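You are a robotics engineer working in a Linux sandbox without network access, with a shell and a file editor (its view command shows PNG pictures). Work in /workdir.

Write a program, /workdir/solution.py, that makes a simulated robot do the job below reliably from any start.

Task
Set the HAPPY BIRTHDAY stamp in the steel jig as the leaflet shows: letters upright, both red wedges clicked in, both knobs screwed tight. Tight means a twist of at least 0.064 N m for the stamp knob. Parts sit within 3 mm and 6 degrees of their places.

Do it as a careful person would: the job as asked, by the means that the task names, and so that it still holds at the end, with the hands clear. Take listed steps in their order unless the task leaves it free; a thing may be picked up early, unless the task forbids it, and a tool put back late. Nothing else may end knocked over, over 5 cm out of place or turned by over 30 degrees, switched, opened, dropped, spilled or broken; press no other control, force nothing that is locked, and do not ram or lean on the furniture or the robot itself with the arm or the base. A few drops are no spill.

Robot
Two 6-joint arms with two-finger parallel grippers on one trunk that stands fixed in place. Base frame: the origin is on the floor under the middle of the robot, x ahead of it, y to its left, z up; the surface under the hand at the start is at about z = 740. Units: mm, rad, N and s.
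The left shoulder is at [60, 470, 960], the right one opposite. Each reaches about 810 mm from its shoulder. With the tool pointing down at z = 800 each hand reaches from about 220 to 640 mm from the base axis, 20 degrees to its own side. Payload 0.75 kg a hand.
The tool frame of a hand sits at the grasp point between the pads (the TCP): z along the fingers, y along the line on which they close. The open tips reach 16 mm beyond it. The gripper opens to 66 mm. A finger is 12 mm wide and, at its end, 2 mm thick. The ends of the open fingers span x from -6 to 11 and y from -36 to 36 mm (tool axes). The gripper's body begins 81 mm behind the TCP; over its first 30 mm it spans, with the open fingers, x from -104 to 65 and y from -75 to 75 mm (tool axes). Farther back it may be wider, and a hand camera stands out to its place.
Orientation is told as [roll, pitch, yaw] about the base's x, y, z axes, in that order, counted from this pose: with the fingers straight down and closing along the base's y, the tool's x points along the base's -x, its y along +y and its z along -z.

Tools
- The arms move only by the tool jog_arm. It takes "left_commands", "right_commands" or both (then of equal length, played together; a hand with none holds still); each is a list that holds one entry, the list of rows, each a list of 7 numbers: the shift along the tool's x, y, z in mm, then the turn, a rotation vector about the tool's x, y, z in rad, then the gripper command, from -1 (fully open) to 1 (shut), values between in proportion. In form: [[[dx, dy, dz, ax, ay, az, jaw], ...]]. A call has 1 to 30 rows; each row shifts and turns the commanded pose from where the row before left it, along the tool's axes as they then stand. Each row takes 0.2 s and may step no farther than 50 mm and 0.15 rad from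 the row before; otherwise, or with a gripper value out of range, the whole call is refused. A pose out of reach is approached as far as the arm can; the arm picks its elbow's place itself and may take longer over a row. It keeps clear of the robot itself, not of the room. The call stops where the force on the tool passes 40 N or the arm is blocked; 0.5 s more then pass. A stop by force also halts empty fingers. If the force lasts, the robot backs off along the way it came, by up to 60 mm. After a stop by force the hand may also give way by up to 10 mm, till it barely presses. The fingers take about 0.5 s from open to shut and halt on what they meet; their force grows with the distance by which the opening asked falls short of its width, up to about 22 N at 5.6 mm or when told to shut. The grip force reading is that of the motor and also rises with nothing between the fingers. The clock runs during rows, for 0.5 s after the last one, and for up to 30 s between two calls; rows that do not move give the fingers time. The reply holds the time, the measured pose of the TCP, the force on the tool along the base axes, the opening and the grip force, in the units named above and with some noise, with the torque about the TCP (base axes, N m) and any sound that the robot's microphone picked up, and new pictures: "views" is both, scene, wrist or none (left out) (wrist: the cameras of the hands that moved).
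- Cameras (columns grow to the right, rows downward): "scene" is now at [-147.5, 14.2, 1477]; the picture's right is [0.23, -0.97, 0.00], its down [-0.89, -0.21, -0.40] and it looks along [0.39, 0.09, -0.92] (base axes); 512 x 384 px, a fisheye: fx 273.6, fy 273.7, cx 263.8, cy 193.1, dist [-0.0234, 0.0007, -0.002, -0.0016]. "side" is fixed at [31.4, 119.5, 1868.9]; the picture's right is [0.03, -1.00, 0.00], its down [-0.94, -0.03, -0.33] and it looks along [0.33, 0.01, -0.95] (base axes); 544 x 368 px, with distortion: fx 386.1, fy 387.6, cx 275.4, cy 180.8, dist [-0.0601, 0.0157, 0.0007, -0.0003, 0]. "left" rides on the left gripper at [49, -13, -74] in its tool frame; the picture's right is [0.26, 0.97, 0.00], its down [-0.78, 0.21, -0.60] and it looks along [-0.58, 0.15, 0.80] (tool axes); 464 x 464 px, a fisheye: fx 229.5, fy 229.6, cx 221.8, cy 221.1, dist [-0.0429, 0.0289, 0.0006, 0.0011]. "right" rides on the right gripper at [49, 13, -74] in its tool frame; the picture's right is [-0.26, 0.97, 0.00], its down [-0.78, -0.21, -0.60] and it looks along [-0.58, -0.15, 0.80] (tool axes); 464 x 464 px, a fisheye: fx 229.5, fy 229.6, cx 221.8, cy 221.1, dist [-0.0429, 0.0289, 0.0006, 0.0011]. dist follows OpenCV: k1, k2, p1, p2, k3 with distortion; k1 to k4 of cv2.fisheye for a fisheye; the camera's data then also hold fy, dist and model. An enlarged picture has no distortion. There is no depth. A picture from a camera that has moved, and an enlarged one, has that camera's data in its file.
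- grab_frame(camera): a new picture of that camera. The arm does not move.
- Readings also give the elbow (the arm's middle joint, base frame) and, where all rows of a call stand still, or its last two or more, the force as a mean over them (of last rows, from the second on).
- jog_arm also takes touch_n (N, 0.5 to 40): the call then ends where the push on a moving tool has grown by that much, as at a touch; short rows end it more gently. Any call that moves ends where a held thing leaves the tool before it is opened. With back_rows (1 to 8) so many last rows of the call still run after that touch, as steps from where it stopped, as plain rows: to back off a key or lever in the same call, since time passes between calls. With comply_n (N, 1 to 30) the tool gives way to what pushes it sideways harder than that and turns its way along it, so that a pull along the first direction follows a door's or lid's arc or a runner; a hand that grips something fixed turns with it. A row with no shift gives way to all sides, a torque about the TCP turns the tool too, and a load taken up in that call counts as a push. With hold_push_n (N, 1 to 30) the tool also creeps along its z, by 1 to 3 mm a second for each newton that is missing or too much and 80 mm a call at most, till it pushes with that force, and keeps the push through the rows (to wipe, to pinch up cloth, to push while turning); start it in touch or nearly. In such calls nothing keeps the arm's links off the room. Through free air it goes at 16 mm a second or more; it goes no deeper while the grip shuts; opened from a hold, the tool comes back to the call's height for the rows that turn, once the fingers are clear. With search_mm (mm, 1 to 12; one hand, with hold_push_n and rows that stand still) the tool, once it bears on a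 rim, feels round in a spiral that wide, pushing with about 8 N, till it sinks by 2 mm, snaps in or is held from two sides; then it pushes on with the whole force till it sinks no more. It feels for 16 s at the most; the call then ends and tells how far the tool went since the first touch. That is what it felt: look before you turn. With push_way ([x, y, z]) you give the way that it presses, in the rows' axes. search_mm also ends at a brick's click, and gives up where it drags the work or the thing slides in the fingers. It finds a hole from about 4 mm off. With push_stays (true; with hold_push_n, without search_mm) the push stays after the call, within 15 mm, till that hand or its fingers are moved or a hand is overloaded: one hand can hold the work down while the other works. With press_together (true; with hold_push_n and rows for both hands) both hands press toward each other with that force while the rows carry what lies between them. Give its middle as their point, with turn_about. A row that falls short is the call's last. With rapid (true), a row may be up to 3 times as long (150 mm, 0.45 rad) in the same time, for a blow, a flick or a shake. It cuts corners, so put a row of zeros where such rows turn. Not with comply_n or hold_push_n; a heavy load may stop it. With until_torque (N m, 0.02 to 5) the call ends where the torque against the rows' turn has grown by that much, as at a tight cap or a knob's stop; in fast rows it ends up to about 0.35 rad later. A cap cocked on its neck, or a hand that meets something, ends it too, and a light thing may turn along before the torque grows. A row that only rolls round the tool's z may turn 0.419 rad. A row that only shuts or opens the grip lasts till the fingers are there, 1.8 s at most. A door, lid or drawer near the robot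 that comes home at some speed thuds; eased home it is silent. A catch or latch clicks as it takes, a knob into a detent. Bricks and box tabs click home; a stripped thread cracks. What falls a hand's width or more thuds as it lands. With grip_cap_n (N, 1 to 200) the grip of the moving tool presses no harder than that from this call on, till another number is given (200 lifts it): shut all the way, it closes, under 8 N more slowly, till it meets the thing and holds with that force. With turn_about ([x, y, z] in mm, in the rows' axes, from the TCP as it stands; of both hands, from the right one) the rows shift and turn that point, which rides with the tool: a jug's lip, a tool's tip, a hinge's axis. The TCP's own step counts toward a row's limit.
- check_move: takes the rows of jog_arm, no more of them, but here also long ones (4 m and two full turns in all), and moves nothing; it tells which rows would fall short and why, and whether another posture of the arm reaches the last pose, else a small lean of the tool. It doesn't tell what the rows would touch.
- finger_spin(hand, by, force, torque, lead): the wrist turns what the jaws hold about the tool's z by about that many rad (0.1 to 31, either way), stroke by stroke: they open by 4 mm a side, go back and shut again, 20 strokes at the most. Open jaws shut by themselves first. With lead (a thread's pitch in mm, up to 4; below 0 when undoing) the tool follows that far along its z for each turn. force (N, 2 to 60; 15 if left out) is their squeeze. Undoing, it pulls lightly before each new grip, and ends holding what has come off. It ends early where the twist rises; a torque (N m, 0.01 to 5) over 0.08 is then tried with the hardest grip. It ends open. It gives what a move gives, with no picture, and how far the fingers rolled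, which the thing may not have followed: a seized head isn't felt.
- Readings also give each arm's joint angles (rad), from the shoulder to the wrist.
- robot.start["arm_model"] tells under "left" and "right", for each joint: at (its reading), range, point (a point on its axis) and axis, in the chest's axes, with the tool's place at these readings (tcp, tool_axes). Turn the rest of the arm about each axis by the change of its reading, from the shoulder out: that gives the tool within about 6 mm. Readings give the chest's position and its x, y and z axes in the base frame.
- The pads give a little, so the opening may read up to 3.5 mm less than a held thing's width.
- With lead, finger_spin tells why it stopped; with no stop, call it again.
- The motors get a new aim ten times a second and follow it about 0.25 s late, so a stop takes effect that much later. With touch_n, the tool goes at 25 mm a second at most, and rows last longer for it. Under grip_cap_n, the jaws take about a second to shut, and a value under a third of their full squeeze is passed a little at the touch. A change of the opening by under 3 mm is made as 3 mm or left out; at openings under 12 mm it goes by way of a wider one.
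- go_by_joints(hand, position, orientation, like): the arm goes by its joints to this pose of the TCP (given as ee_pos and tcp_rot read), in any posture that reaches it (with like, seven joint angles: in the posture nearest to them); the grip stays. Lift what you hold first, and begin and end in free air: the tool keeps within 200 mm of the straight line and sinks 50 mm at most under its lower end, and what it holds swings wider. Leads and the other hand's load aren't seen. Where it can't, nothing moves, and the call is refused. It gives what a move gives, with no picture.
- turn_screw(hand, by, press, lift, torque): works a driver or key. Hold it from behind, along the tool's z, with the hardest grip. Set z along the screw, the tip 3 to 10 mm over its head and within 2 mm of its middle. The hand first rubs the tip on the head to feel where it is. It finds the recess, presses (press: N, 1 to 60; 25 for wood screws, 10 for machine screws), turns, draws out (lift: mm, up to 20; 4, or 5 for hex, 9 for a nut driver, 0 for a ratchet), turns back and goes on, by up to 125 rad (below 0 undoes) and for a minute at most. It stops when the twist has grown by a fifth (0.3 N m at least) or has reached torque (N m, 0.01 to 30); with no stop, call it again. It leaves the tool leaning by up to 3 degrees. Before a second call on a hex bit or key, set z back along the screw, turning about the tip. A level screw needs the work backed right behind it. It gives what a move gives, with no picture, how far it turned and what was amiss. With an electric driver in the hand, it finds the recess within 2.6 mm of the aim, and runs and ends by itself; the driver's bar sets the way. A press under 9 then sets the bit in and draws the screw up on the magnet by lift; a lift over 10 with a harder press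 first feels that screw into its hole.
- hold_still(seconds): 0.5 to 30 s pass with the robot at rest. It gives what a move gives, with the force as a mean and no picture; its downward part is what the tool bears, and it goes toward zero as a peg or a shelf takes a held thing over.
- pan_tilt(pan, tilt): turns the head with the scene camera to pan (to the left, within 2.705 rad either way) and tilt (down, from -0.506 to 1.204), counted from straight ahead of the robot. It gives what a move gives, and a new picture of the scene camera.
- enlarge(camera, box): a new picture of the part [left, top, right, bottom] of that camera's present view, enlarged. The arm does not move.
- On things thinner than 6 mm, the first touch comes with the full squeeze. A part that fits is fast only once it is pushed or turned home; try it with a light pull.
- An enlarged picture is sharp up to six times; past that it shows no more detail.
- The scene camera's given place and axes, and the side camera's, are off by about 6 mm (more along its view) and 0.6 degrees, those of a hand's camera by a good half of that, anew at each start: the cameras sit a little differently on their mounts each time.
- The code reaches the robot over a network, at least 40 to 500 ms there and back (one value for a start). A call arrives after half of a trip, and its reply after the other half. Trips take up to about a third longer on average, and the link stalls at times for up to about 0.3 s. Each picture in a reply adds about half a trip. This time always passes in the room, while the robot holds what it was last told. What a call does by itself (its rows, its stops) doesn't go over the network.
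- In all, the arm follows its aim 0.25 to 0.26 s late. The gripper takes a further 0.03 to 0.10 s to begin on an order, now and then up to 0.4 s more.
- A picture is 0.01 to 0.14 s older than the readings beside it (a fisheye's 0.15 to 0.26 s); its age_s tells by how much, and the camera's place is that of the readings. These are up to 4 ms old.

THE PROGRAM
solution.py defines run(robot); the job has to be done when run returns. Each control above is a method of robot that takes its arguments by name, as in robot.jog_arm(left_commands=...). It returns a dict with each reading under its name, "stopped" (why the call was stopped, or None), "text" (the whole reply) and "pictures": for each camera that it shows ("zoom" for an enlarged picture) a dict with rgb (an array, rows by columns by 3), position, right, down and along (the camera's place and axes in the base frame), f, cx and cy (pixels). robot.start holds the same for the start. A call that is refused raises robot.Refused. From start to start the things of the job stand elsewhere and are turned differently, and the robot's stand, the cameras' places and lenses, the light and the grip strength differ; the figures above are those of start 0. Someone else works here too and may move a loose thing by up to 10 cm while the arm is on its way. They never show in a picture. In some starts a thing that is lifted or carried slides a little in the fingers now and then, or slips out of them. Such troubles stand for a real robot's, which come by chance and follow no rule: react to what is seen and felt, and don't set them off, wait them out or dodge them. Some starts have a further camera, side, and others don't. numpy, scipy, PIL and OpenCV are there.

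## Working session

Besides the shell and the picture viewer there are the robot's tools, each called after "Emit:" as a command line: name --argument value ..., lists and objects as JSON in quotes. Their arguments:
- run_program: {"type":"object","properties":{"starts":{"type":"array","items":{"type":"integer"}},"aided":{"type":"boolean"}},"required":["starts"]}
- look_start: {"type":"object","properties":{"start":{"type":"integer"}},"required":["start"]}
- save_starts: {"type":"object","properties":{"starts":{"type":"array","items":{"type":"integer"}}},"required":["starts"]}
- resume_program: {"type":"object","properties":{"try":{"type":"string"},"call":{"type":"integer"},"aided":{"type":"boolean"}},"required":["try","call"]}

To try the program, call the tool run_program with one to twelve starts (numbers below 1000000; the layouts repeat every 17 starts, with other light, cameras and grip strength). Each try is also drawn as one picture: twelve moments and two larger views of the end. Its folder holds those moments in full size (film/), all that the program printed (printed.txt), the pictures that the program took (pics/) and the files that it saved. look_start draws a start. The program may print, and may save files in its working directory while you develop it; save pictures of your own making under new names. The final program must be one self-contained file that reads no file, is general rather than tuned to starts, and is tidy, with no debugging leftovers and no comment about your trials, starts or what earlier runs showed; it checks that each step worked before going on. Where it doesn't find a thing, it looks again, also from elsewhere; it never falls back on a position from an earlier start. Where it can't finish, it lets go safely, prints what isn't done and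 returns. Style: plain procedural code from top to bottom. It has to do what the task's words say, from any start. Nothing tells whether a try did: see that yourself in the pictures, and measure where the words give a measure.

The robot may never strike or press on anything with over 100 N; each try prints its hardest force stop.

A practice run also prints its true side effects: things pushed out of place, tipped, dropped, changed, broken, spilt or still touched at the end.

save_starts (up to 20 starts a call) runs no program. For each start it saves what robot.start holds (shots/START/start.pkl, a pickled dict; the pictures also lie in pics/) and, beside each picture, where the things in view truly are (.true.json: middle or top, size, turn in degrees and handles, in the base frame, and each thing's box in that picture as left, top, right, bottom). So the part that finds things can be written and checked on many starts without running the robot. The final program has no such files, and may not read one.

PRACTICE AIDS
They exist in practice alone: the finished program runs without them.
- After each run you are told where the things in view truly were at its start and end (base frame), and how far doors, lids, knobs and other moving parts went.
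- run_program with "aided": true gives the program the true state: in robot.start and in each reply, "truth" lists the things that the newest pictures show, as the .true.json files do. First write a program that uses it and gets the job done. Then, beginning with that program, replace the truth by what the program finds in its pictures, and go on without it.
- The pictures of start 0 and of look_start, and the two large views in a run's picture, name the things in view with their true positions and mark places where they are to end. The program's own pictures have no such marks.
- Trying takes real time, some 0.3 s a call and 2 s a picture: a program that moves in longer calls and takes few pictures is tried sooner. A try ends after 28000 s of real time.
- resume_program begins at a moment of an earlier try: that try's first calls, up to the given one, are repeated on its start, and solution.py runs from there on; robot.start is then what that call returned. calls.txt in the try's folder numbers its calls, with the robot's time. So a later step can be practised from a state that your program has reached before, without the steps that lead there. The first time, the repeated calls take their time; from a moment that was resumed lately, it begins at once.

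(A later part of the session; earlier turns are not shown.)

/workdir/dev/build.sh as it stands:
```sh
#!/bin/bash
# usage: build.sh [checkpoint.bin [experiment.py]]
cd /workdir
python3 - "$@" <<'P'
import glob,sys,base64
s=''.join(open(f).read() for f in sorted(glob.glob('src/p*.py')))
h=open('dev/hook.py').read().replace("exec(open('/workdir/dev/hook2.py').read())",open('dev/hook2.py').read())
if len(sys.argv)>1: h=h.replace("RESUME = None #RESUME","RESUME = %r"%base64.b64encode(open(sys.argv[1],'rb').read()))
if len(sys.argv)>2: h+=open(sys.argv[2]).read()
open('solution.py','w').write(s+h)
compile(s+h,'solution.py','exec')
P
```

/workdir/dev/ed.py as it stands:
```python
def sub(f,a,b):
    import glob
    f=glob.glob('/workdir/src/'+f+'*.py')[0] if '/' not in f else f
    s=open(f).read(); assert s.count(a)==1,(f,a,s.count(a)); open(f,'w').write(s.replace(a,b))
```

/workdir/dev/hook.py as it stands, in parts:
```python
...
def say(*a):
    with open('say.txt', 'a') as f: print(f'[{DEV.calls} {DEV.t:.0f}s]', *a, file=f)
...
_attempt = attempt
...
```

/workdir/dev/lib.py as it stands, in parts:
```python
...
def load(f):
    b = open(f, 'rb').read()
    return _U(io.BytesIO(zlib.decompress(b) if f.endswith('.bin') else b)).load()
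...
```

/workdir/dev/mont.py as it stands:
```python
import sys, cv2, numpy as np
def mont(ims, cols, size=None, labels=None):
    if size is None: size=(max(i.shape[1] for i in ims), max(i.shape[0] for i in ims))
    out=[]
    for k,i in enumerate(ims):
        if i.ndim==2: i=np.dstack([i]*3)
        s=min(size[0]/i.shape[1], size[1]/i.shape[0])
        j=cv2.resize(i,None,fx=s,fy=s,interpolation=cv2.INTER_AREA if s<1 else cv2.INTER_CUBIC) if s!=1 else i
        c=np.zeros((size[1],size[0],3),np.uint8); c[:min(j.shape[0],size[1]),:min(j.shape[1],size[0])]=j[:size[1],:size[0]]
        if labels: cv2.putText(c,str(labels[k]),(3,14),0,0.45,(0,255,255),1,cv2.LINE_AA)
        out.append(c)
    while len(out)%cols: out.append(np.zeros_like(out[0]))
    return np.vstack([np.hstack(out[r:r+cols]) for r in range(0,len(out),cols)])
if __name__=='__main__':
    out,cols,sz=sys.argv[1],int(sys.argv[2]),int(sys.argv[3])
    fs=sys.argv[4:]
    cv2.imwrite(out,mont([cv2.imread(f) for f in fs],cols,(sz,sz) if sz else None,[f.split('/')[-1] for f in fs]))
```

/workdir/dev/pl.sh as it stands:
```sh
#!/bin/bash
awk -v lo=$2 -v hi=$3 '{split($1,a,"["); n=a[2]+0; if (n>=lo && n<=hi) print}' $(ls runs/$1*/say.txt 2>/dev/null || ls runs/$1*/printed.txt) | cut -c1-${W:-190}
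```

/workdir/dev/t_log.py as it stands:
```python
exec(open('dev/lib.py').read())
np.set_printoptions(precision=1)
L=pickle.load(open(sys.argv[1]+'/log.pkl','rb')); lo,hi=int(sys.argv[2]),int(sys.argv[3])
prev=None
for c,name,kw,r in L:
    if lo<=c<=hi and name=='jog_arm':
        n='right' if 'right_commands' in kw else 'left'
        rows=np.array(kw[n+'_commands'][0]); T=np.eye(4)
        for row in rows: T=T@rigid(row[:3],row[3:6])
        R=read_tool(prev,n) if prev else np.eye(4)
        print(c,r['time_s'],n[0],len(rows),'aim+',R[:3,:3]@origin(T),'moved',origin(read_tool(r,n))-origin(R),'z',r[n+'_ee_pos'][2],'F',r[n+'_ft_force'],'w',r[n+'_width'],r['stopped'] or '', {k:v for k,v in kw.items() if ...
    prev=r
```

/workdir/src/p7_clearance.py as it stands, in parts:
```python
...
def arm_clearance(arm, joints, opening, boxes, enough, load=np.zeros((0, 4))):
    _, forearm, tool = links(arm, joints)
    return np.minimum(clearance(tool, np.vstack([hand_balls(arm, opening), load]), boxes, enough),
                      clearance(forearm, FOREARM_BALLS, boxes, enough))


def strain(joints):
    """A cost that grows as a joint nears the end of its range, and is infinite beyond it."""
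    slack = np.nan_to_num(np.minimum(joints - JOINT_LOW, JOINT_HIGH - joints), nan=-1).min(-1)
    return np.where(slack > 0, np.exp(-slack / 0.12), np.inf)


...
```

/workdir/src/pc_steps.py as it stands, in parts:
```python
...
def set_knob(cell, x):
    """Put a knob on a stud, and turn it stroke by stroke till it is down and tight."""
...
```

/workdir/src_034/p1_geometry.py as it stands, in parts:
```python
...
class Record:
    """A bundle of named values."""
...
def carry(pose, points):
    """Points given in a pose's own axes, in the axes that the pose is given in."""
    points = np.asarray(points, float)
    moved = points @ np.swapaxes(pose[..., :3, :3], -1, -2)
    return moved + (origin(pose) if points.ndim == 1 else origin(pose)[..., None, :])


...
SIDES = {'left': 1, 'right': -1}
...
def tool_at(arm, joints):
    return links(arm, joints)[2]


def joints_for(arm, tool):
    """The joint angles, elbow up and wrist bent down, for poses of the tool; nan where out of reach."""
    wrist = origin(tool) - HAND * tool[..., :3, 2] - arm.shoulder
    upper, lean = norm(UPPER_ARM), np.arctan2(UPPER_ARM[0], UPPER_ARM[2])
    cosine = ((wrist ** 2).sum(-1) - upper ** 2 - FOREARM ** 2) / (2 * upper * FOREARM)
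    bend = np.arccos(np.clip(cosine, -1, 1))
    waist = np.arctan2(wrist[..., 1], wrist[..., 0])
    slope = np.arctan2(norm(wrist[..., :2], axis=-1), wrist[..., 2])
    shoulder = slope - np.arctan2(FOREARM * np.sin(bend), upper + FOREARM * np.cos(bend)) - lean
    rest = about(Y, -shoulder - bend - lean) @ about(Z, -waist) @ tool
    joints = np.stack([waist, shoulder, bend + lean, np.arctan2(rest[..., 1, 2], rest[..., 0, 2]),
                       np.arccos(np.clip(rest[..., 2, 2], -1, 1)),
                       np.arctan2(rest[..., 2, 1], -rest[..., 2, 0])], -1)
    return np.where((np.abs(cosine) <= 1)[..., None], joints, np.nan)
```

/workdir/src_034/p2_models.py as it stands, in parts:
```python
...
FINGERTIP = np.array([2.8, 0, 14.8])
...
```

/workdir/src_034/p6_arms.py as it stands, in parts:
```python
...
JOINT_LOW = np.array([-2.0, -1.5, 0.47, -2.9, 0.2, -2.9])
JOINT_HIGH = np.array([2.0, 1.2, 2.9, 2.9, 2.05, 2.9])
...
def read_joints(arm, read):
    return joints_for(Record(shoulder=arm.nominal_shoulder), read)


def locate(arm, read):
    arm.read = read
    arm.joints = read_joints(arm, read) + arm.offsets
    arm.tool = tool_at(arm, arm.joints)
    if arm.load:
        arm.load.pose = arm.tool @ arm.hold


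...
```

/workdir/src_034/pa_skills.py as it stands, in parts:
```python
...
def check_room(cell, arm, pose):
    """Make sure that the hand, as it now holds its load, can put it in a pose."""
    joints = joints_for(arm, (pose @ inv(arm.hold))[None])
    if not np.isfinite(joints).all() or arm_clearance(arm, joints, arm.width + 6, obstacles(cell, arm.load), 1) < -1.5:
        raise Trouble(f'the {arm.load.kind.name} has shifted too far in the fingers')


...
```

```bash
cd /workdir && cat > /tmp/fix1.py <<'P'
exec(open('dev/ed.py').read())
sub('p1', '''def joints_for(arm, tool):
    """The joint angles, elbow up and wrist bent down, for poses of the tool; nan where out of reach."""
''', '''def joints_for(arm, tool, nearest=False):
    """The joint angles, elbow up and wrist bent down, for poses of the tool; out of reach, nan or else the nearest."""
''')
sub('p1', "    return np.where((np.abs(cosine) <= 1)[..., None], joints, np.nan)", "    return joints if nearest else np.where((np.abs(cosine) <= 1)[..., None], joints, np.nan)")
sub('p6', "    return joints_for(Record(shoulder=arm.nominal_shoulder), read)", "    return joints_for(Record(shoulder=arm.nominal_shoulder), read, nearest=True)")
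sub('p7', '''def strain(joints):
    """A cost that grows as a joint nears the end of its range, and is infinite beyond it."""
    slack = np.nan_to_num(np.minimum(joints - JOINT_LOW, JOINT_HIGH - joints), nan=-1).min(-1)
    return np.where(slack > 0, np.exp(-slack / 0.12), np.inf)
''', '''def leeway(joints):
    """How far it is to the nearest end of a joint's working range."""
    return np.nan_to_num(np.minimum(joints - JOINT_LOW, JOINT_HIGH - joints), nan=-1).min(-1)


def strain(joints):
    """A cost that grows as a joint nears the end of its range, and is infinite beyond it."""
    slack = leeway(joints)
    return np.where(slack > 0, np.exp(-slack / 0.12), np.inf)
''')
sub('pa', "    if not np.isfinite(joints).all() or arm_clearance(", "    if leeway(joints) < -0.1 or arm_clearance(")
P
python3 /tmp/fix1.py; python3 dev/unused.py; W=170 dev/pl.sh 035_start172 770 800; python3 dev/t_log.py runs/035_start172 770 787; ls runs/035_start172 | grep -E '^(v07[78]|ck07)'; grep -n "'arm_model'" -r dev/*.py | head -3
```

```text
unused top ['run']
twice []
claim unused {'free'}
unread fields []
long []
[770 1617s] PRESS 5 [8.7, 8.2, 10.7]
[771 1618s] REPLY jog_arm {} None ['heard: snap']
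[771 1618s] PRESS 9 [8.5, 8.5, 13.2]
[774 1624s] STEP 20 set_wedge -21.0
[774 1624s] PLAN wedge None [ 604. -187.] ('right', 'tilt 15', np.float64(37.6), 4.5, False, array([290., -39.]), 10.7)
[777 1638s]   fit r wedge share 0.99 [-0.    0.4   0.61] [ 0.23 -0.21  0.25] z 7.1 w 66.0
[777 1638s]   fit r wedge share 0.57 [ 0.28  0.27 -0.86] [0.02 0.04 0.4 ] z 6.3 w 66.0
[785 1650s]     settle 5 [0.21 0.83 0.91] [ 0.21 -0.12 -0.21]
[786 1652s] TROUBLE the wedge is not between the fingers 
[799 1672s] survey {'leaflet': 0, 'jig': 0, 'frame': 0, 'wedge': 1, 'knob': 2} EKL []
[799 1672s] PLAN wedge None [ 555. -142.] ('right', 'tilt 10', np.float64(19.5), 4.5, False, array([301., -97.]), 10.3)
770 1617.0 r 4 aim+ [-2.8 -2.3 -7.6] moved [-0.4 -0.4 -2.7] z 804.1 F [8.7, 8.2, 10.7] w 0.0  
771 1618.5 r 4 aim+ [-2.2 -1.8 -6. ] moved [-0.5  0.  -1.3] z 802.8 F [8.5, 8.5, 13.2] w 0.0  
772 1620.4 r 6 aim+ [ 7.7  5.4 24.7] moved [-0.7 -1.1  0.6] z 803.4 F [8.9, 7.7, 0.6] w 0.0  
773 1622.5 r 7 aim+ [ 2.1  3.2 45.7] moved [ 0.  -0.2 31. ] z 834.4 F [-0.2, -0.9, -6.0] w 0.0  
774 1624.3 r 4 aim+ [0. 0. 0.] moved [0.8 0.6 3.8] z 838.2 F [-0.7, -2.5, -5.6] w 66.0  
775 1632.0 r 30 aim+ [ 79.3 -36.1  -7. ] moved [ 78.5 -31.   14.1] z 852.3 F [-13.3, -8.4, 2.1] w 66.0  
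776 1638.1 r 27 aim+ [ 50.9 -40.8 -38.3] moved [ 55.3 -40.6 -33.4] z 818.9 F [3.3, 1.0, 3.1] w 66.0  
778 1640.2 r 4 aim+ [0. 0. 0.] moved [-0.7 -0.3 -1.6] z 817.3 F [2.8, 1.9, 3.7] w 47.1  
779 1642.5 r 8 aim+ [ -5.5  -0.5 -38.1] moved [ -5.6  -1.4 -37.8] z 779.5 F [-0.8, -0.5, 3.9] w 47.1  
780 1643.7 r 3 aim+ [ 7.7  0.4 -2.4] moved [ 4.   1.5 -6.1] z 773.4 F [-15.2, -8.8, 3.5] w 47.1  
781 1645.2 r 4 aim+ [ -2.8  -2.2 -12. ] moved [ 0.1 -0.1 -7.4] z 766.0 F [3.6, 1.4, 3.8] w 47.1  
782 1646.5 r 3 aim+ [1.6 0.1 1.8] moved [-0.6 -1.6 -2.4] z 763.6 F [-17.4, -9.5, 3.4] w 47.1  
783 1647.8 r 3 aim+ [ 8.1  6.2 28.6] moved [2.9 3.3 5.7] z 769.3 F [7.6, 5.7, -4.4] w 47.1  
784 1649.1 r 3 aim+ [ -9.2  -5.5 -20.8] moved [-2.3 -3.3 -5.5] z 763.8 F [9.2, 6.2, 0.4] w 47.1  
785 1650.3 r 3 aim+ [ 2.9  4.  14.2] moved [-0.2  0.2  0.1] z 763.9 F [11.2, 6.3, -3.1] w 47.1  
786 1652.2 r 4 aim+ [0. 0. 0.] moved [-0.1  0.   0.3] z 764.2 F [15.0, 8.6, -3.7] w 0.0  
787 1653.5 r 3 aim+ [ -2.7  -3.6 -12.4] moved [-0.2  0.1 -0.7] z 763.5 F [6.6, 4.5, -0.2] w 0.0  
ck0719_19.bin
ck0774_20.bin
v0777_182_wedge.jpg
v0777_183_wedge.jpg
```

```bash
cd /workdir && python3 - <<'P'
exec(open('dev/lib.py').read())
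L=pickle.load(open('runs/035_start172/log.pkl','rb'))
calls=[(c,kw) for c,name,kw,r in L if 778<=c<=786]
open('solution.py','w').write('''import cv2, numpy as np
CALLS=%r
def run(robot):
    for c,kw in CALLS:
        r=robot.jog_arm(**kw)
        z=robot.grab_frame(camera='right')
        cv2.imwrite('w%%d.png'%%c,np.asarray(z['pictures']['right']['rgb'])[...,::-1])
        print(c,r['right_ee_pos'],r['right_width'],r.get('heard'),[(t.get('name'),t.get('centre')) for t in z.get('truth',[]) if 'wedge' in str(t)])
'''%calls)
P
```

```text
(no output)
```

Emit:
resume_program --try "035_start172" --call 777 --aided true

```text
start 172: the program ran to its end; ended at 1654 s after 18 calls; force stops 0; side effects: none; picture: runs/036_start172/film.png
truly, at the start (base frame, mm): stamp frame middle [286.0, -66.0, 754.0], turned 89.0 degrees; flower stamp middle [552.0, 401.0, 758.0], turned -178.0 degrees; letter h stamp middle [474.0, -254.0, 758.0], turned -151.0 degrees; letter a stamp middle [514.0, -205.0, 758.0], turned 161.0 degrees; letter p stamp middle [316.0, 138.0, 758.0], turned 150.0 degrees; letter p stamp middle [575.0, 260.0, 758.0], turned 165.0 degrees; letter y stamp middle [520.0, 7.0, 758.0], turned 162.0 degrees; flower stamp middle [369.0, -324.0, 758.0], turned 67.0 degrees; letter b stamp middle [423.0, -319.0, 758.0], turned -124.0 degrees; letter i stamp middle [630.0, 250.0, 758.0], turned -159.0 degrees; letter r stamp middle [438.0, 289.0, 758.0], turned -3.0 degrees; letter t stamp middle [346.0, 278.0, 758.0], turned 30.0 degrees; letter h stamp middle [552.0, -97.0, 758.0], turned 143.0 degrees; letter d stamp middle [618.0, 113.0, 758.0], turned -124.0 degrees; letter a stamp middle [498.0, -412.0, 758.0], turned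 -137.0 degrees; letter y stamp middle [571.0, 99.0, 758.0], turned 54.0 degrees
truly, at the end (base frame, mm): stamp frame middle [452.0, -33.0, 762.0], turned -90.0 degrees; flower stamp middle [473.0, -77.0, 766.0], turned 90.0 degrees; letter h stamp middle [473.0, 7.0, 766.0], turned -90.0 degrees; letter a stamp middle [473.0, -9.0, 766.0], turned -90.0 degrees; letter p stamp middle [473.0, -25.0, 766.0], turned -90.0 degrees; letter p stamp middle [473.0, -41.0, 766.0], turned -90.0 degrees; letter y stamp middle [431.0, -81.0, 766.0], turned -90.0 degrees; flower stamp middle [473.0, 27.0, 766.0], turned -90.0 degrees; letter b stamp middle [431.0, 31.0, 766.0], turned -90.0 degrees; letter i stamp middle [431.0, 15.0, 766.0], turned -90.0 degrees; letter r stamp middle [431.0, -1.0, 766.0], turned -90.0 degrees; letter t stamp middle [431.0, -17.0, 766.0], turned -90.0 degrees; letter h stamp middle [431.0, -33.0, 766.0], turned -90.0 degrees; letter d stamp middle [431.0, -49.0, 766.0], turned -90.0 degrees; letter a stamp middle [431.0, -65.0, 766.0], turned -90.0 degrees; letter y stamp middle [473.0, -57.0, 766.0], turned -90.0 degrees
778 [601.9, -164.8, 817.7] 47.1 None []
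779 [595.5, -166.3, 778.0] 47.1 None []
780 [599.4, -163.9, 773.0] 47.1 None []
781 [600.0, -165.5, 765.5] 47.1 None []
782 [600.0, -166.9, 764.3] 47.1 None []
783 [602.0, -164.6, 766.1] 47.1 None []
784 [599.5, -168.4, 761.2] 47.1 None []
785 [598.7, -167.4, 761.5] 47.1 None []
786 [599.2, -166.3, 762.3] 0.0 None []
```

```bash
cd /workdir && python3 dev/mont.py /tmp/m.png 4 330 runs/035_start172/v0777_182_wedge.jpg runs/036_start172/w778.png runs/036_start172/w779.png runs/036_start172/w780.png runs/036_start172/w781.png runs/036_start172/w783.png runs/036_start172/w785.png runs/036_start172/w786.png
```

```text
(no output)
```

View /tmp/m.png

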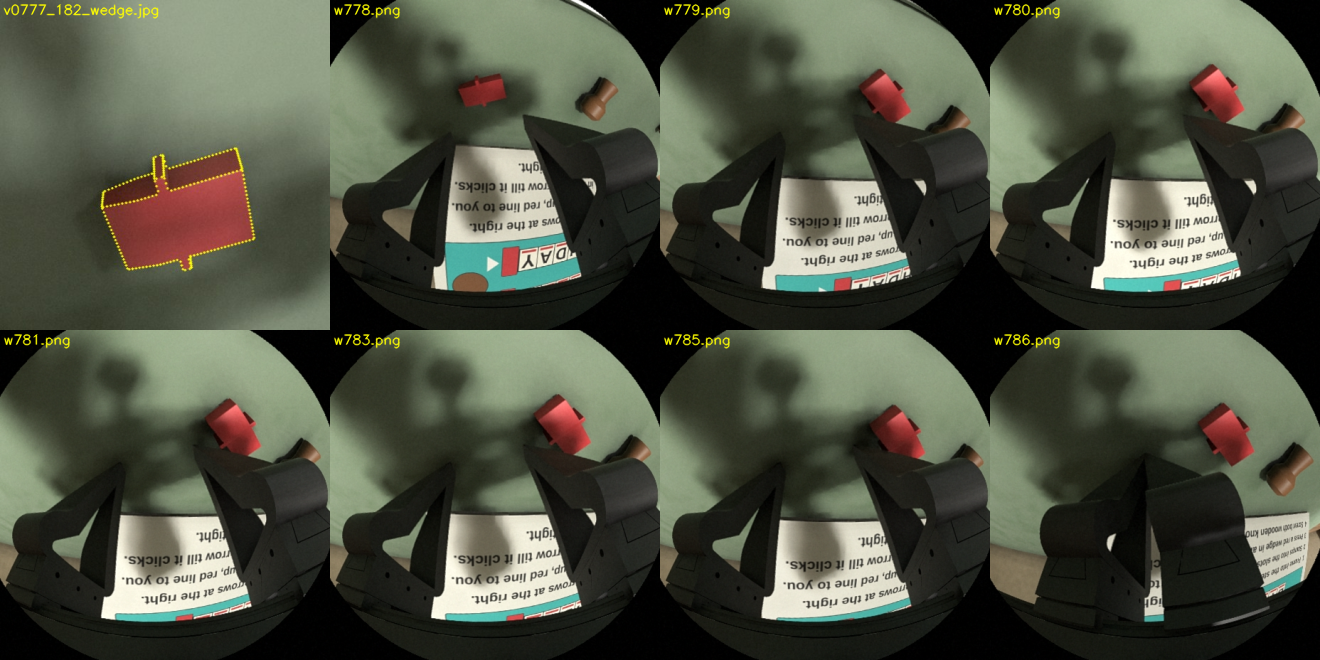

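```bash
cd /workdir && ls runs/035_start171/ck10* && dev/build.sh runs/035_start171/ck1006_22.bin
```

```text
runs/035_start171/ck1006_22.bin
runs/035_start171/ck1036_23.bin
runs/035_start171/ck1036_24.bin
```

Emit:
resume_program --try "035_start171" --call 1006

```text
start 171: the program ran to its end; ended at 2656 s after 245 calls; force stops 0; side effects: none; picture: runs/037_start171/film.png
truly, at the start (base frame, mm): stamp frame middle [708.0, -394.0, 754.0], turned 169.0 degrees; flower stamp middle [557.0, 21.0, 758.0], turned -134.0 degrees; letter h stamp middle [318.0, 57.0, 758.0], turned 23.0 degrees; letter a stamp middle [534.0, -59.0, 758.0], turned 4.0 degrees; letter p stamp middle [565.0, 69.0, 758.0], turned 3.0 degrees; letter p stamp middle [384.0, 74.0, 758.0], turned -133.0 degrees; letter y stamp middle [615.0, 307.0, 758.0], turned 155.0 degrees; flower stamp middle [337.0, -359.0, 758.0], turned 55.0 degrees; letter b stamp middle [610.0, -201.0, 758.0], turned -135.0 degrees; letter i stamp middle [337.0, 172.0, 758.0], turned -41.0 degrees; letter r stamp middle [388.0, 255.0, 758.0], turned 89.0 degrees; letter t stamp middle [428.0, 288.0, 758.0], turned 75.0 degrees; letter h stamp middle [344.0, 428.0, 758.0], turned 141.0 degrees; letter d stamp middle [585.0, 363.0, 758.0], turned 112.0 degrees; letter a stamp middle [514.0, 131.0, 758.0], turned -34.0 degrees; letter y stamp middle [520.0, 87.0, 758.0], turned -153.0 degrees
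truly, at the end (base frame, mm): stamp frame middle [452.0, -33.0, 762.0], turned -90.0 degrees; flower stamp middle [473.0, -79.0, 766.0], turned -90.0 degrees; letter h stamp middle [473.0, 5.0, 766.0], turned -90.0 degrees; letter a stamp middle [431.0, -66.0, 766.0], turned -90.0 degrees; letter p stamp middle [473.0, -43.0, 766.0], turned -90.0 degrees; letter p stamp middle [473.0, -27.0, 766.0], turned -90.0 degrees; letter y stamp middle [473.0, -59.0, 766.0], turned -90.0 degrees; flower stamp middle [473.0, 25.0, 766.0], turned -90.0 degrees; letter b stamp middle [431.0, 30.0, 766.0], turned -90.0 degrees; letter i stamp middle [431.0, 14.0, 766.0], turned -90.0 degrees; letter r stamp middle [431.0, -2.0, 766.0], turned -90.0 degrees; letter t stamp middle [431.0, -18.0, 766.0], turned -90.0 degrees; letter h stamp middle [431.0, -34.0, 766.0], turned -90.0 degrees; letter d stamp middle [431.0, -50.0, 766.0], turned -90.0 degrees; letter a stamp middle [473.0, -11.0, 766.0], turned -90.0 degrees; letter y stamp middle [431.0, -82.0, 766.0], turned -90.0 degrees
The stamp is set: both wedges have clicked in, and the knobs have taken 0.25 and 0.17 N m.
```

```bash
cd /workdir && head -24 runs/037_start171/say.txt | cut -c1-170; grep -c TROUBLE runs/037_start171/say.txt; W=170 dev/pl.sh 035_start177 570 600;  W=170 dev/pl.sh 035_start175 728 800 | grep -v settle
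```

```text
[1006 0s] STEP 22 set_knob 96.0
[1006 0s] PLAN knob None [503. 432.] ('left', 'tilt 31', np.float64(28.0), 4.5, True, array([ 459., -127.]), 3.9)
[1009 2152s]   fit l knob share 0.74 [ 0.68 -0.35 -0.78] [-1.2  -1.24 -0.34] z 10.4 w 66.0
[1016 2162s]     settle 4 [-0.29 -0.17  0.12] [0.19 0.28 0.3 ]
[1019 2166s]   fit l knobH share 0.74 [ 1.18 -0.02  0.05] [ 0.77  0.24 -0.84] z 57.4 w 26.4
[1019 2166s]   fit l knobH share 0.74 [ 0.    0.   -0.01] [-0.34  0.01 -0.26] z 57.4 w 26.4
[1020 2169s] REPLY jog_arm {} stopped in row 7 (left hand): the held thing left the tool; the commanded pose is now the measured one ['stopped in row 7 (left hand): the h
[1020 2169s] TROUBLE the left arm was stopped: stopped in row 7 (left hand): the held thing left the tool; the commanded pose is now the measured one 
[1033 2184s] survey {'leaflet': 0, 'jig': 0, 'frame': 0, 'wedge': 0, 'knob': 1} EKL []
[1033 2184s] PLAN knob None [363. 515.] ('left', 'tilt 31', np.float64(28.0), 4.5, True, array([ 459., -127.]), 3.4)
[1035 2191s]   fit l knob share 0.73 [ 0.69  0.47 -0.72] [-0.73 -1.12 -0.23] z 10.6 w 66.0
[1043 2202s]   fit l knobH share 0.73 [ 1.46  0.29 -0.24] [ 0.05 -0.37  0.06] z 57.8 w 26.4
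[1043 2202s]   fit l knobH share 0.73 [-0.   -0.    0.01] [-1.15  0.01 -0.76] z 57.8 w 26.4
[1046 2215s]   fit l knobH share 0.76 [-0.02 -0.06  0.11] [ 0.12 -0.01 -0.07] z 55.6 w 26.4
[1046 2215s]   fit l knobH share 0.76 [-0.   -0.    0.01] [0.64 0.01 0.45] z 55.6 w 26.4
[1046 2215s]   fit l frame share 0.87 [0.11 0.7  0.8 ] [ 0.28  0.26 -0.12] z 8.8 w 26.4
[1050 2219s]   fit l knobH share 0.75 [-0.05 -0.04  0.02] [0.02 0.03 0.07] z 44.4 w 26.4
[1050 2219s]   fit l knobH share 0.76 [-0.01  0.    0.02] [0.72 0.02 0.51] z 44.4 w 26.4
[1050 2219s]   fit l frame share 0.82 [-0.14  1.13  1.  ] [ 0.21  0.26 -0.09] z 9.0 w 26.4
[1057 2229s]   fit l frame share 1.00 [-0.05  0.29  1.21] [ 0.57  0.09 -0.01] z 9.2 w 66.0
[1057 2229s]   fit l knob share 0.84 [-0.64  0.17 -0.6 ] [ 0.08 -0.39 -0.  ] z 30.7 w 66.0
[1057 2229s]   IN FRAME [-0.49  0.2  -0.6 ] [-0.02 -0.4  -0.  ]
[1057 2229s] STROKE right 30 0.0
[1062 2250s]   fit r frame share 0.64 [-1.08  1.16  0.14] [-0.14 -0.1  -0.08] z 8.1 w 66.0
1
[571 1418s]   fit r stampHH share 0.87 [0.14 0.1  0.94] [-0.57  0.56  0.23] z 35.4 w 18.8
[573 1424s]   fit r stampHH share 0.78 [ 0.42  0.25 -0.85] [-0.59 -0.26  0.15] z 56.7 w 18.8
[573 1424s]   fit r stampHH share 0.77 [-0. -0. -0.] [-0.    0.01  0.01] z 56.7 w 18.8
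[573 1424s]   fit r frame share 0.89 [ 0.1   1.13 -0.1 ] [-0.32  0.12  0.35] z 8.0 w 18.8
[575 1427s]   fit r stampHH share 0.80 [-0.23 -0.25  0.75] [ 0.49  0.35 -0.33] z 33.6 w 18.8
[575 1427s]   fit r stampHH share 0.81 [-0.02 -0.01  0.04] [0.04 0.02 0.06] z 33.6 w 18.8
[575 1427s]   fit r frame share 0.91 [ 0.28  1.12 -0.23] [-0.59  0.11  0.28] z 7.9 w 18.8
[577 1434s]     glide 3 miss [ 0.35  1.29 -0.7 ] [ 0.25 -0.12 -0.01] [-12.5, -10.7, 2.2]
[578 1435s]     glide 1 miss [-0.29 -0.13 -1.61] [ 0.06  0.09 -0.02] [-5.0, -3.7, 3.8]
[579 1438s]     glide 1 miss [ 0.99  1.41 -0.18] [ 0.13 -0.1   0.02] [-14.1, -13.0, 2.6]
[584 1446s]   fit r frame share 0.87 [-0.29  1.09 -0.07] [-0.14  0.12  0.11] z 8.0 w 65.8
[584 1446s]   fit r stampH share 0.70 [ 3.   -0.68  0.49] [-0.83 -5.08 -0.64] z 8.7 w 65.8
[584 1446s] TROUBLE the stamp is not seen in its place 
[587 1455s]   fit r frame share 0.73 [-0.43  0.71  0.43] [-0.21  1.09  0.05] z 8.5 w 65.8
[587 1455s]   fit r stampH share 0.69 [ 1.12 -0.81 -0.97] [ 1.4  -0.07  0.3 ] z 8.1 w 65.8
[587 1455s]   IN FRAME [ 1.14 -0.38 -0.96] [ 1.4  -0.07  0.3 ]
[587 1455s] STEP 16 set_stamp -21.0 5
[597 1472s] survey {'leaflet': 0, 'jig': 0, 'frame': 0, 'wedge': 2, 'knob': 2} ADEKLY []
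[597 1472s] PLAN stamp D [641. -23.] ('right', 'tilt 45', np.float64(16.0), 4.5, False, array([303.,  -5.]), 8.7)
[728 1502s]     glide 1 miss [-0.11  0.95  0.25] [-0.14  0.02  0.2 ] [-11.4, -11.8, 5.6]
[733 1508s]   fit r frame share 0.82 [-0.62  0.89  0.25] [-0.51  0.24  0.22] z 8.2 w 65.8
[733 1508s]   fit r stampY share 0.71 [-0.54 -0.36  0.61] [-0.29  2.44 -0.26] z 9.3 w 65.8
[733 1508s]   IN FRAME [-1.31 -0.45  0.63] [-0.29  2.44 -0.26]
[733 1508s] STEP 19 set_wedge 21.0
[733 1508s] PLAN wedge None [ 299. -368.] ('right', 'tilt 45', np.float64(19.5), 4.5, True, array([471., -97.]), 5.7)
[733 1508s] PLAN wedge None [ 251. -162.] ('right', 'tilt 40', np.float64(19.5), 4.5, False, array([ 339., -143.]), 11.3)
[735 1515s]   fit r wedge share 0.00 [0.52 1.5  0.03] [-0.01 -0.    2.05] z 6.6 w 65.8
[735 1515s]   fit r wedge share 0.00 [ 0.51 -0.11  0.02] [ 0.    0.01 -0.33] z 6.6 w 65.8
[735 1515s] TROUBLE the wedge is not as it was seen 
[743 1518s] survey {'leaflet': 0, 'jig': 0, 'frame': 0, 'wedge': 2, 'knob': 2} EKL []
[743 1518s] PLAN wedge None [ 259. -293.] ('right', 'tilt 45', np.float64(19.5), 4.5, True, array([471., -97.]), 5.6)
[743 1518s] PLAN wedge None [ 251. -162.] ('right', 'tilt 55', np.float64(19.5), 4.5, False, array([ 291., -182.]), 11.5)
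[745 1528s]   fit r wedge share 0.83 [ 0.99 -0.1   0.12] [-0.24 -0.96 -0.19] z 6.4 w 65.8
[745 1528s]   fit r wedge share 0.58 [-0.27  0.08  0.42] [-0.85  0.64 -0.51] z 7.5 w 65.8
[753 1540s]   fit r wedgeH share 0.88 [ 1.99  0.2  -0.37] [0.04 0.4  0.03] z 61.1 w 18.4
[755 1546s]   fit r wedgeH share 0.93 [ 0.11 -0.06  0.06] [ 0.67 -0.07  0.46] z 50.8 w 18.4
[755 1546s]   fit r frame share 0.94 [-0.65  1.09  0.1 ] [-0.11  0.16  0.28] z 8.1 w 18.4
[758 1550s]   fit r wedgeH share 0.86 [-0.01  0.    0.13] [ 0.26  0.2  -0.41] z 36.5 w 18.4
[758 1550s]   fit r frame share 0.89 [-0.89  1.28  0.07] [-0.2   0.24  0.23] z 8.0 w 18.4
[762 1560s]     glide 3 miss [-0.13  1.08 -0.23] [0.22 0.22 0.09] [-11.0, -5.6, 3.5]
[763 1561s]     glide 1 miss [-0.26  0.4  -1.63] [-0.21  0.3  -0.01] [-10.2, -7.0, 6.7]
[770 1576s]   fit r frame share 0.67 [-1.45  0.4  -0.09] [-0.12  0.15  0.28] z 7.9 w 66.0
[770 1576s]   fit r wedge share 0.65 [0.82 0.34 1.05] [-0.04  0.19  0.29] z 10.0 w 66.0
[770 1576s]   IN FRAME [0.76 0.32 1.05] [-0.04  0.19  0.29]
[779 1589s] PRESS 5 [12.2, 12.1, 11.5]
[780 1590s] REPLY jog_arm {} None ['heard: snap']
[780 1590s] PRESS 9 [12.5, 10.5, 14.4]
[783 1596s] STEP 20 set_wedge -21.0
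[783 1596s] PLAN wedge None [ 251. -162.] ('right', 'tilt 40', np.float64(19.5), 4.5, False, array([ 329., -144.]), 11.4)
[786 1609s]   fit r wedge share 0.17 [-3.96  5.38 -0.24] [0.49 0.16 5.59] z 37.8 w 65.8
[786 1609s]   fit r wedge share 0.30 [ 3.14  4.29 -0.67] [-0.06  0.24 17.1 ] z -1.0 w 65.8
[786 1609s] TROUBLE the wedge is not as it was seen 
[794 1614s] survey {'leaflet': 0, 'jig': 0, 'frame': 0, 'wedge': 1, 'knob': 2} EKL []
[794 1614s] PLAN wedge None [ 266. -179.] ('right', 'tilt 0', np.float64(19.5), 4.5, False, array([310., -81.]), 9.4)
[796 1624s]   fit r wedge share 0.96 [0.23 0.07 1.44] [ 0.12  0.23 -0.15] z 7.9 w 65.8
[796 1624s]   fit r wedge share 0.60 [-0.03  0.12  1.17] [0.71 0.8  0.1 ] z 9.6 w 65.8
```

```bash
cd /workdir && cat > /tmp/exp.py <<'P'
def experiment(cell):
    arm = cell.arms[0]
    say('before', arm.joints, arm.read[:3, 3])
    locate(arm, arm.read); arm.goal = arm.tool
    say('after', arm.joints)
    def logged(*b):
        try: return set_knob(*b)
        except Exception as e:
            say('TROUBLE', e, '' if isinstance(e, Trouble) else traceback.format_exc()); raise
    print(_attempt(cell, logged, 96.0), _attempt(cell, withdraw))
P
dev/build.sh runs/035_start171/ck1036_23.bin /tmp/exp.py
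```

```text
(no output)
```

Emit:
resume_program --try "035_start171" --call 1036

```text
start 171: the program ran to its end; ended at 2858 s after 252 calls; force stops 0; side effects: none; picture: runs/038_start171/film.png
truly, at the start (base frame, mm): stamp frame middle [708.0, -394.0, 754.0], turned 169.0 degrees; flower stamp middle [557.0, 21.0, 758.0], turned -134.0 degrees; letter h stamp middle [318.0, 57.0, 758.0], turned 23.0 degrees; letter a stamp middle [534.0, -59.0, 758.0], turned 4.0 degrees; letter p stamp middle [565.0, 69.0, 758.0], turned 3.0 degrees; letter p stamp middle [384.0, 74.0, 758.0], turned -133.0 degrees; letter y stamp middle [615.0, 307.0, 758.0], turned 155.0 degrees; flower stamp middle [337.0, -359.0, 758.0], turned 55.0 degrees; letter b stamp middle [610.0, -201.0, 758.0], turned -135.0 degrees; letter i stamp middle [337.0, 172.0, 758.0], turned -41.0 degrees; letter r stamp middle [388.0, 255.0, 758.0], turned 89.0 degrees; letter t stamp middle [428.0, 288.0, 758.0], turned 75.0 degrees; letter h stamp middle [344.0, 428.0, 758.0], turned 141.0 degrees; letter d stamp middle [585.0, 363.0, 758.0], turned 112.0 degrees; letter a stamp middle [514.0, 131.0, 758.0], turned -34.0 degrees; letter y stamp middle [520.0, 87.0, 758.0], turned -153.0 degrees
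truly, at the end (base frame, mm): stamp frame middle [452.0, -33.0, 762.0], turned -90.0 degrees; flower stamp middle [473.0, -79.0, 766.0], turned -90.0 degrees; letter h stamp middle [473.0, 5.0, 766.0], turned -90.0 degrees; letter a stamp middle [431.0, -66.0, 766.0], turned -90.0 degrees; letter p stamp middle [473.0, -43.0, 766.0], turned -90.0 degrees; letter p stamp middle [473.0, -27.0, 766.0], turned -90.0 degrees; letter y stamp middle [473.0, -59.0, 766.0], turned -90.0 degrees; flower stamp middle [473.0, 25.0, 766.0], turned -90.0 degrees; letter b stamp middle [431.0, 30.0, 766.0], turned -90.0 degrees; letter i stamp middle [431.0, 14.0, 766.0], turned -90.0 degrees; letter r stamp middle [431.0, -2.0, 766.0], turned -90.0 degrees; letter t stamp middle [431.0, -18.0, 766.0], turned -90.0 degrees; letter h stamp middle [431.0, -34.0, 766.0], turned -90.0 degrees; letter d stamp middle [431.0, -50.0, 766.0], turned -90.0 degrees; letter a stamp middle [473.0, -11.0, 766.0], turned -90.0 degrees; letter y stamp middle [431.0, -82.0, 766.0], turned -90.0 degrees
True True
Traceback (most recent call last):
  File "solution.py", line 2189, in run
    _run(_Spy(robot))
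    ~~~~^^^^^^^^^^^^^
  File "solution.py", line 2041, in run
    while steps and attempt(cell, *steps[0][1:]):
                    ~~~~~~~^^^^^^^^^^^^^^^^^^^^^
  File "solution.py", line 2131, in attempt
    experiment(cell); raise SystemError('experiment over')
                      ^^^^^^^^^^^^^^^^^^^^^^^^^^^^^^^^^^^^
SystemError: experiment over
```

```bash
cd /workdir && grep -vE 'fit . frame|IN FRAME|fit r knob ' runs/038_start171/say.txt | cut -c1-170 | head -50
```

```text
[1036 0s] before [nan nan nan nan nan nan] [ 457.12 -123.74  878.22]
[1036 0s] after [-0.91  1.25  0.2  -0.26  1.08  0.46]
[1046 2220s] survey {'leaflet': 0, 'jig': 0, 'frame': 0, 'wedge': 0, 'knob': 1} EKL []
[1053 2249s]   POSE knob share 0.22 [ 457.99 -124.99  782.79] was [ 488.35 -122.31  753.49] axes z [ 0.63  0.78 -0.03] cpu 22
[1057 2284s] survey {'leaflet': 0, 'jig': 0, 'frame': 0, 'wedge': 0, 'knob': 1}  []
[1063 2308s]   POSE knob share 0.61 [ 457.67 -107.1   792.73] was [ 450.81 -110.93  753.52] axes z [-0.11 -0.96  0.27] cpu 25
[1063 2308s] PLAN knob None [ 457. -129.] ('right', 'tilt 6', np.float64(28.0), 4.5, True, array([291., -37.]), 3.5)
[1078 2372s]     settle 7 [ 0.93 -0.46  1.58] [-0.13 -0.15  0.22]
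[1081 2375s]   fit r knobH share 0.80 [-0.26  0.24 -1.08] [-0.35 -0.21 -0.22] z 72.4 w 26.4
[1085 2394s]   fit r knobH share 0.84 [-0.34 -0.2   0.31] [-0.01 -0.29  0.29] z 61.4 w 26.4
[1091 2404s] PLAN knob None [291. -37.] ('right', 'tilt 41', np.float64(28.0), 4.5, True, array([ 459., -127.]), 3.0)
[1103 2421s]   fit r knobH share 0.83 [-1.12  0.43  0.9 ] [-0.57 -0.42 -0.27] z 55.0 w 26.4
[1106 2429s]   fit r knobH share 0.94 [ 0.18 -0.08  0.01] [-0.32  0.42  0.19] z 63.4 w 26.4
[1109 2432s]   fit r knobH share 0.95 [ 0.13  0.01 -0.05] [-0.27  0.02  0.28] z 44.4 w 26.4
[1112 2438s]     glide 10 miss [-0.53 -0.13 -1.02] [ 0.15  0.12 -0.31] [6.7, 1.2, -5.8]
[1117 2444s] STROKE right 30 0.0
[1120 2457s]   height 22.02 turned 0.0 twist 0.00
[1124 2462s]     settle 4 [-0.72  0.34 -0.75] [0.03 0.29 0.04]
[1126 2466s] REPLY jog_arm {'until_torque': 0.1} stopped in row 4 (right hand): the torque grew by the amount asked; the commanded pose is now the measured one ['stopped 
[1131 2473s]   height 22.23 turned 0.6 twist 0.08
[1138 2491s]   height 21.92 turned 3.1 twist 0.06
[1141 2496s] REPLY jog_arm {'until_torque': 0.1} stopped in row 4 (right hand): the torque grew by the amount asked; the commanded pose is now the measured one ['stopped 
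[1146 2503s]   height 21.71 turned 3.7 twist 0.06
[1154 2527s]   height 21.42 turned 6.2 twist 0.10
[1163 2551s]   height 20.98 turned 8.7 twist 0.04
[1170 2573s]   height 20.60 turned 11.2 twist 0.10
[1173 2578s] REPLY jog_arm {'until_torque': 0.1} stopped in row 6 (right hand): the torque grew by the amount asked; the commanded pose is now the measured one ['stopped 
[1178 2586s]   height 20.43 turned 12.0 twist 0.06
[1185 2607s]   height 20.03 turned 14.5 twist 0.05
[1192 2629s]   height 19.72 turned 17.0 twist 0.09
[1195 2634s] REPLY jog_arm {'until_torque': 0.1} stopped in row 4 (right hand): the torque grew by the amount asked; the commanded pose is now the measured one ['stopped 
[1200 2641s]   height 19.59 turned 17.6 twist 0.07
[1203 2646s] REPLY jog_arm {'until_torque': 0.1} stopped in row 5 (right hand): the torque grew by the amount asked; the commanded pose is now the measured one ['stopped 
[1208 2653s]   height 19.48 turned 18.2 twist 0.03
[1215 2674s]   height 19.08 turned 20.7 twist 0.07
[1218 2678s] REPLY jog_arm {'until_torque': 0.1} stopped in row 5 (right hand): the torque grew by the amount asked; the commanded pose is now the measured one ['stopped 
[1223 2685s]   height 19.07 turned 21.3 twist 0.02
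[1230 2707s]   height 18.60 turned 23.8 twist 0.06
[1237 2729s]   height 18.26 turned 26.3 twist 0.01
[1244 2749s]   height 17.79 turned 28.8 twist 0.02
[1251 2770s]   height 17.43 turned 31.3 twist 0.10
[1258 2791s]   height 17.12 turned 33.8 twist 0.07
[1265 2814s]   height 16.57 turned 36.3 twist 0.09
[1268 2822s] REPLY jog_arm {'until_torque': 0.1} stopped in row 15 (right hand): the torque grew by the amount asked; the commanded pose is now the measured one ['stopped
[1274 2833s]   height 16.40 turned 38.1 twist 0.18
[1277 2837s] REPLY jog_arm {'until_torque': 0.1} stopped in row 3 (right hand): the torque grew by the amount asked; the commanded pose is now the measured one ['stopped 
[1283 2845s]   height 16.42 turned 38.5 twist 0.36
[1288 2858s] end; real 332 s
```

```bash
cd /workdir && python3 - <<'P'
exec(open('dev/lib.py').read())
import glob
rows=[]
for f in sorted(glob.glob('runs/03[245]_start*/moves.pkl')+glob.glob('runs/02[89]_start*/moves.pkl')):
    M=load(f)
    for name,call,j0,l0,goal,j1,l1,n,opt,ld in M:
        arm=Record(shoulder=np.array([60.,470*SIDES[name],960]))
        z=carry(tool_at(arm,goal),FINGERTIP)[2]
        if ld and z<815: rows.append((leeway(goal),np.minimum(goal-JOINT_LOW,JOINT_HIGH-goal).argmin(),f[5:17],call,name,z))
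rows.sort()
print(len(rows))
seen=set()
for r in rows[:200]:
    k=(r[2],r[3]//20)
    if k not in seen and r[0]<0.08: print('%.3f'%r[0],*r[1:5],'%.0f'%r[5])
    seen.add(k)
P
```

```text
14192
-0.048 2 035_start171 1032 left 808
0.024 1 029_start144 90 right 754
0.028 1 028_start127 97 right 753
0.028 1 028_start127 101 right 753
0.036 2 028_start121 553 right 800
0.037 2 035_start172 588 right 799
0.042 1 034_start161 105 right 754
0.043 1 035_start169 131 right 801
0.045 1 034_start168 368 left 799
0.045 2 029_start138 526 right 799
0.051 1 029_start134 353 left 800
0.051 1 035_start178 109 right 755
0.053 1 029_start135 177 right 801
0.060 2 032_start155 627 right 799
0.063 1 034_start159 430 right 800
0.066 1 034_start161 98 right 766
0.067 1 028_start125 403 right 800
0.073 1 028_start128 354 left 800
0.074 1 034_start165 385 right 798
0.074 1 034_start162 382 left 800
0.075 1 032_start148 387 right 798
0.075 4 029_start133 800 right 800
0.076 1 028_start131 383 right 799
0.077 4 034_start167 837 right 800
0.079 1 032_start145 407 left 800
0.079 1 035_start179 385 left 800
```

```bash
cd /workdir && cat > /tmp/fix2.py <<'P'
exec(open('dev/ed.py').read())
sub('p7', '''def leeway(joints):
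    """How far it is to the nearest end of a joint's working range."""
    return np.nan_to_num(np.minimum(joints - JOINT_LOW, JOINT_HIGH - joints), nan=-1).min(-1)


def strain(joints):
    """A cost that grows as a joint nears the end of its range, and is infinite beyond it."""
    slack = leeway(joints)
''', '''def strain(joints):
    """A cost that grows as a joint nears the end of its range, and is infinite beyond it."""
    slack = np.nan_to_num(np.minimum(joints - JOINT_LOW, JOINT_HIGH - joints), nan=-1).min(-1)
''')
sub('pa', "    if leeway(joints) < -0.1 or arm_clearance(", "    if np.isinf(strain(joints)) or arm_clearance(")
P
python3 /tmp/fix2.py; python3 dev/unused.py; dev/build.sh
```

```text
unused top ['run']
twice []
claim unused {'free'}
unread fields []
long []
```

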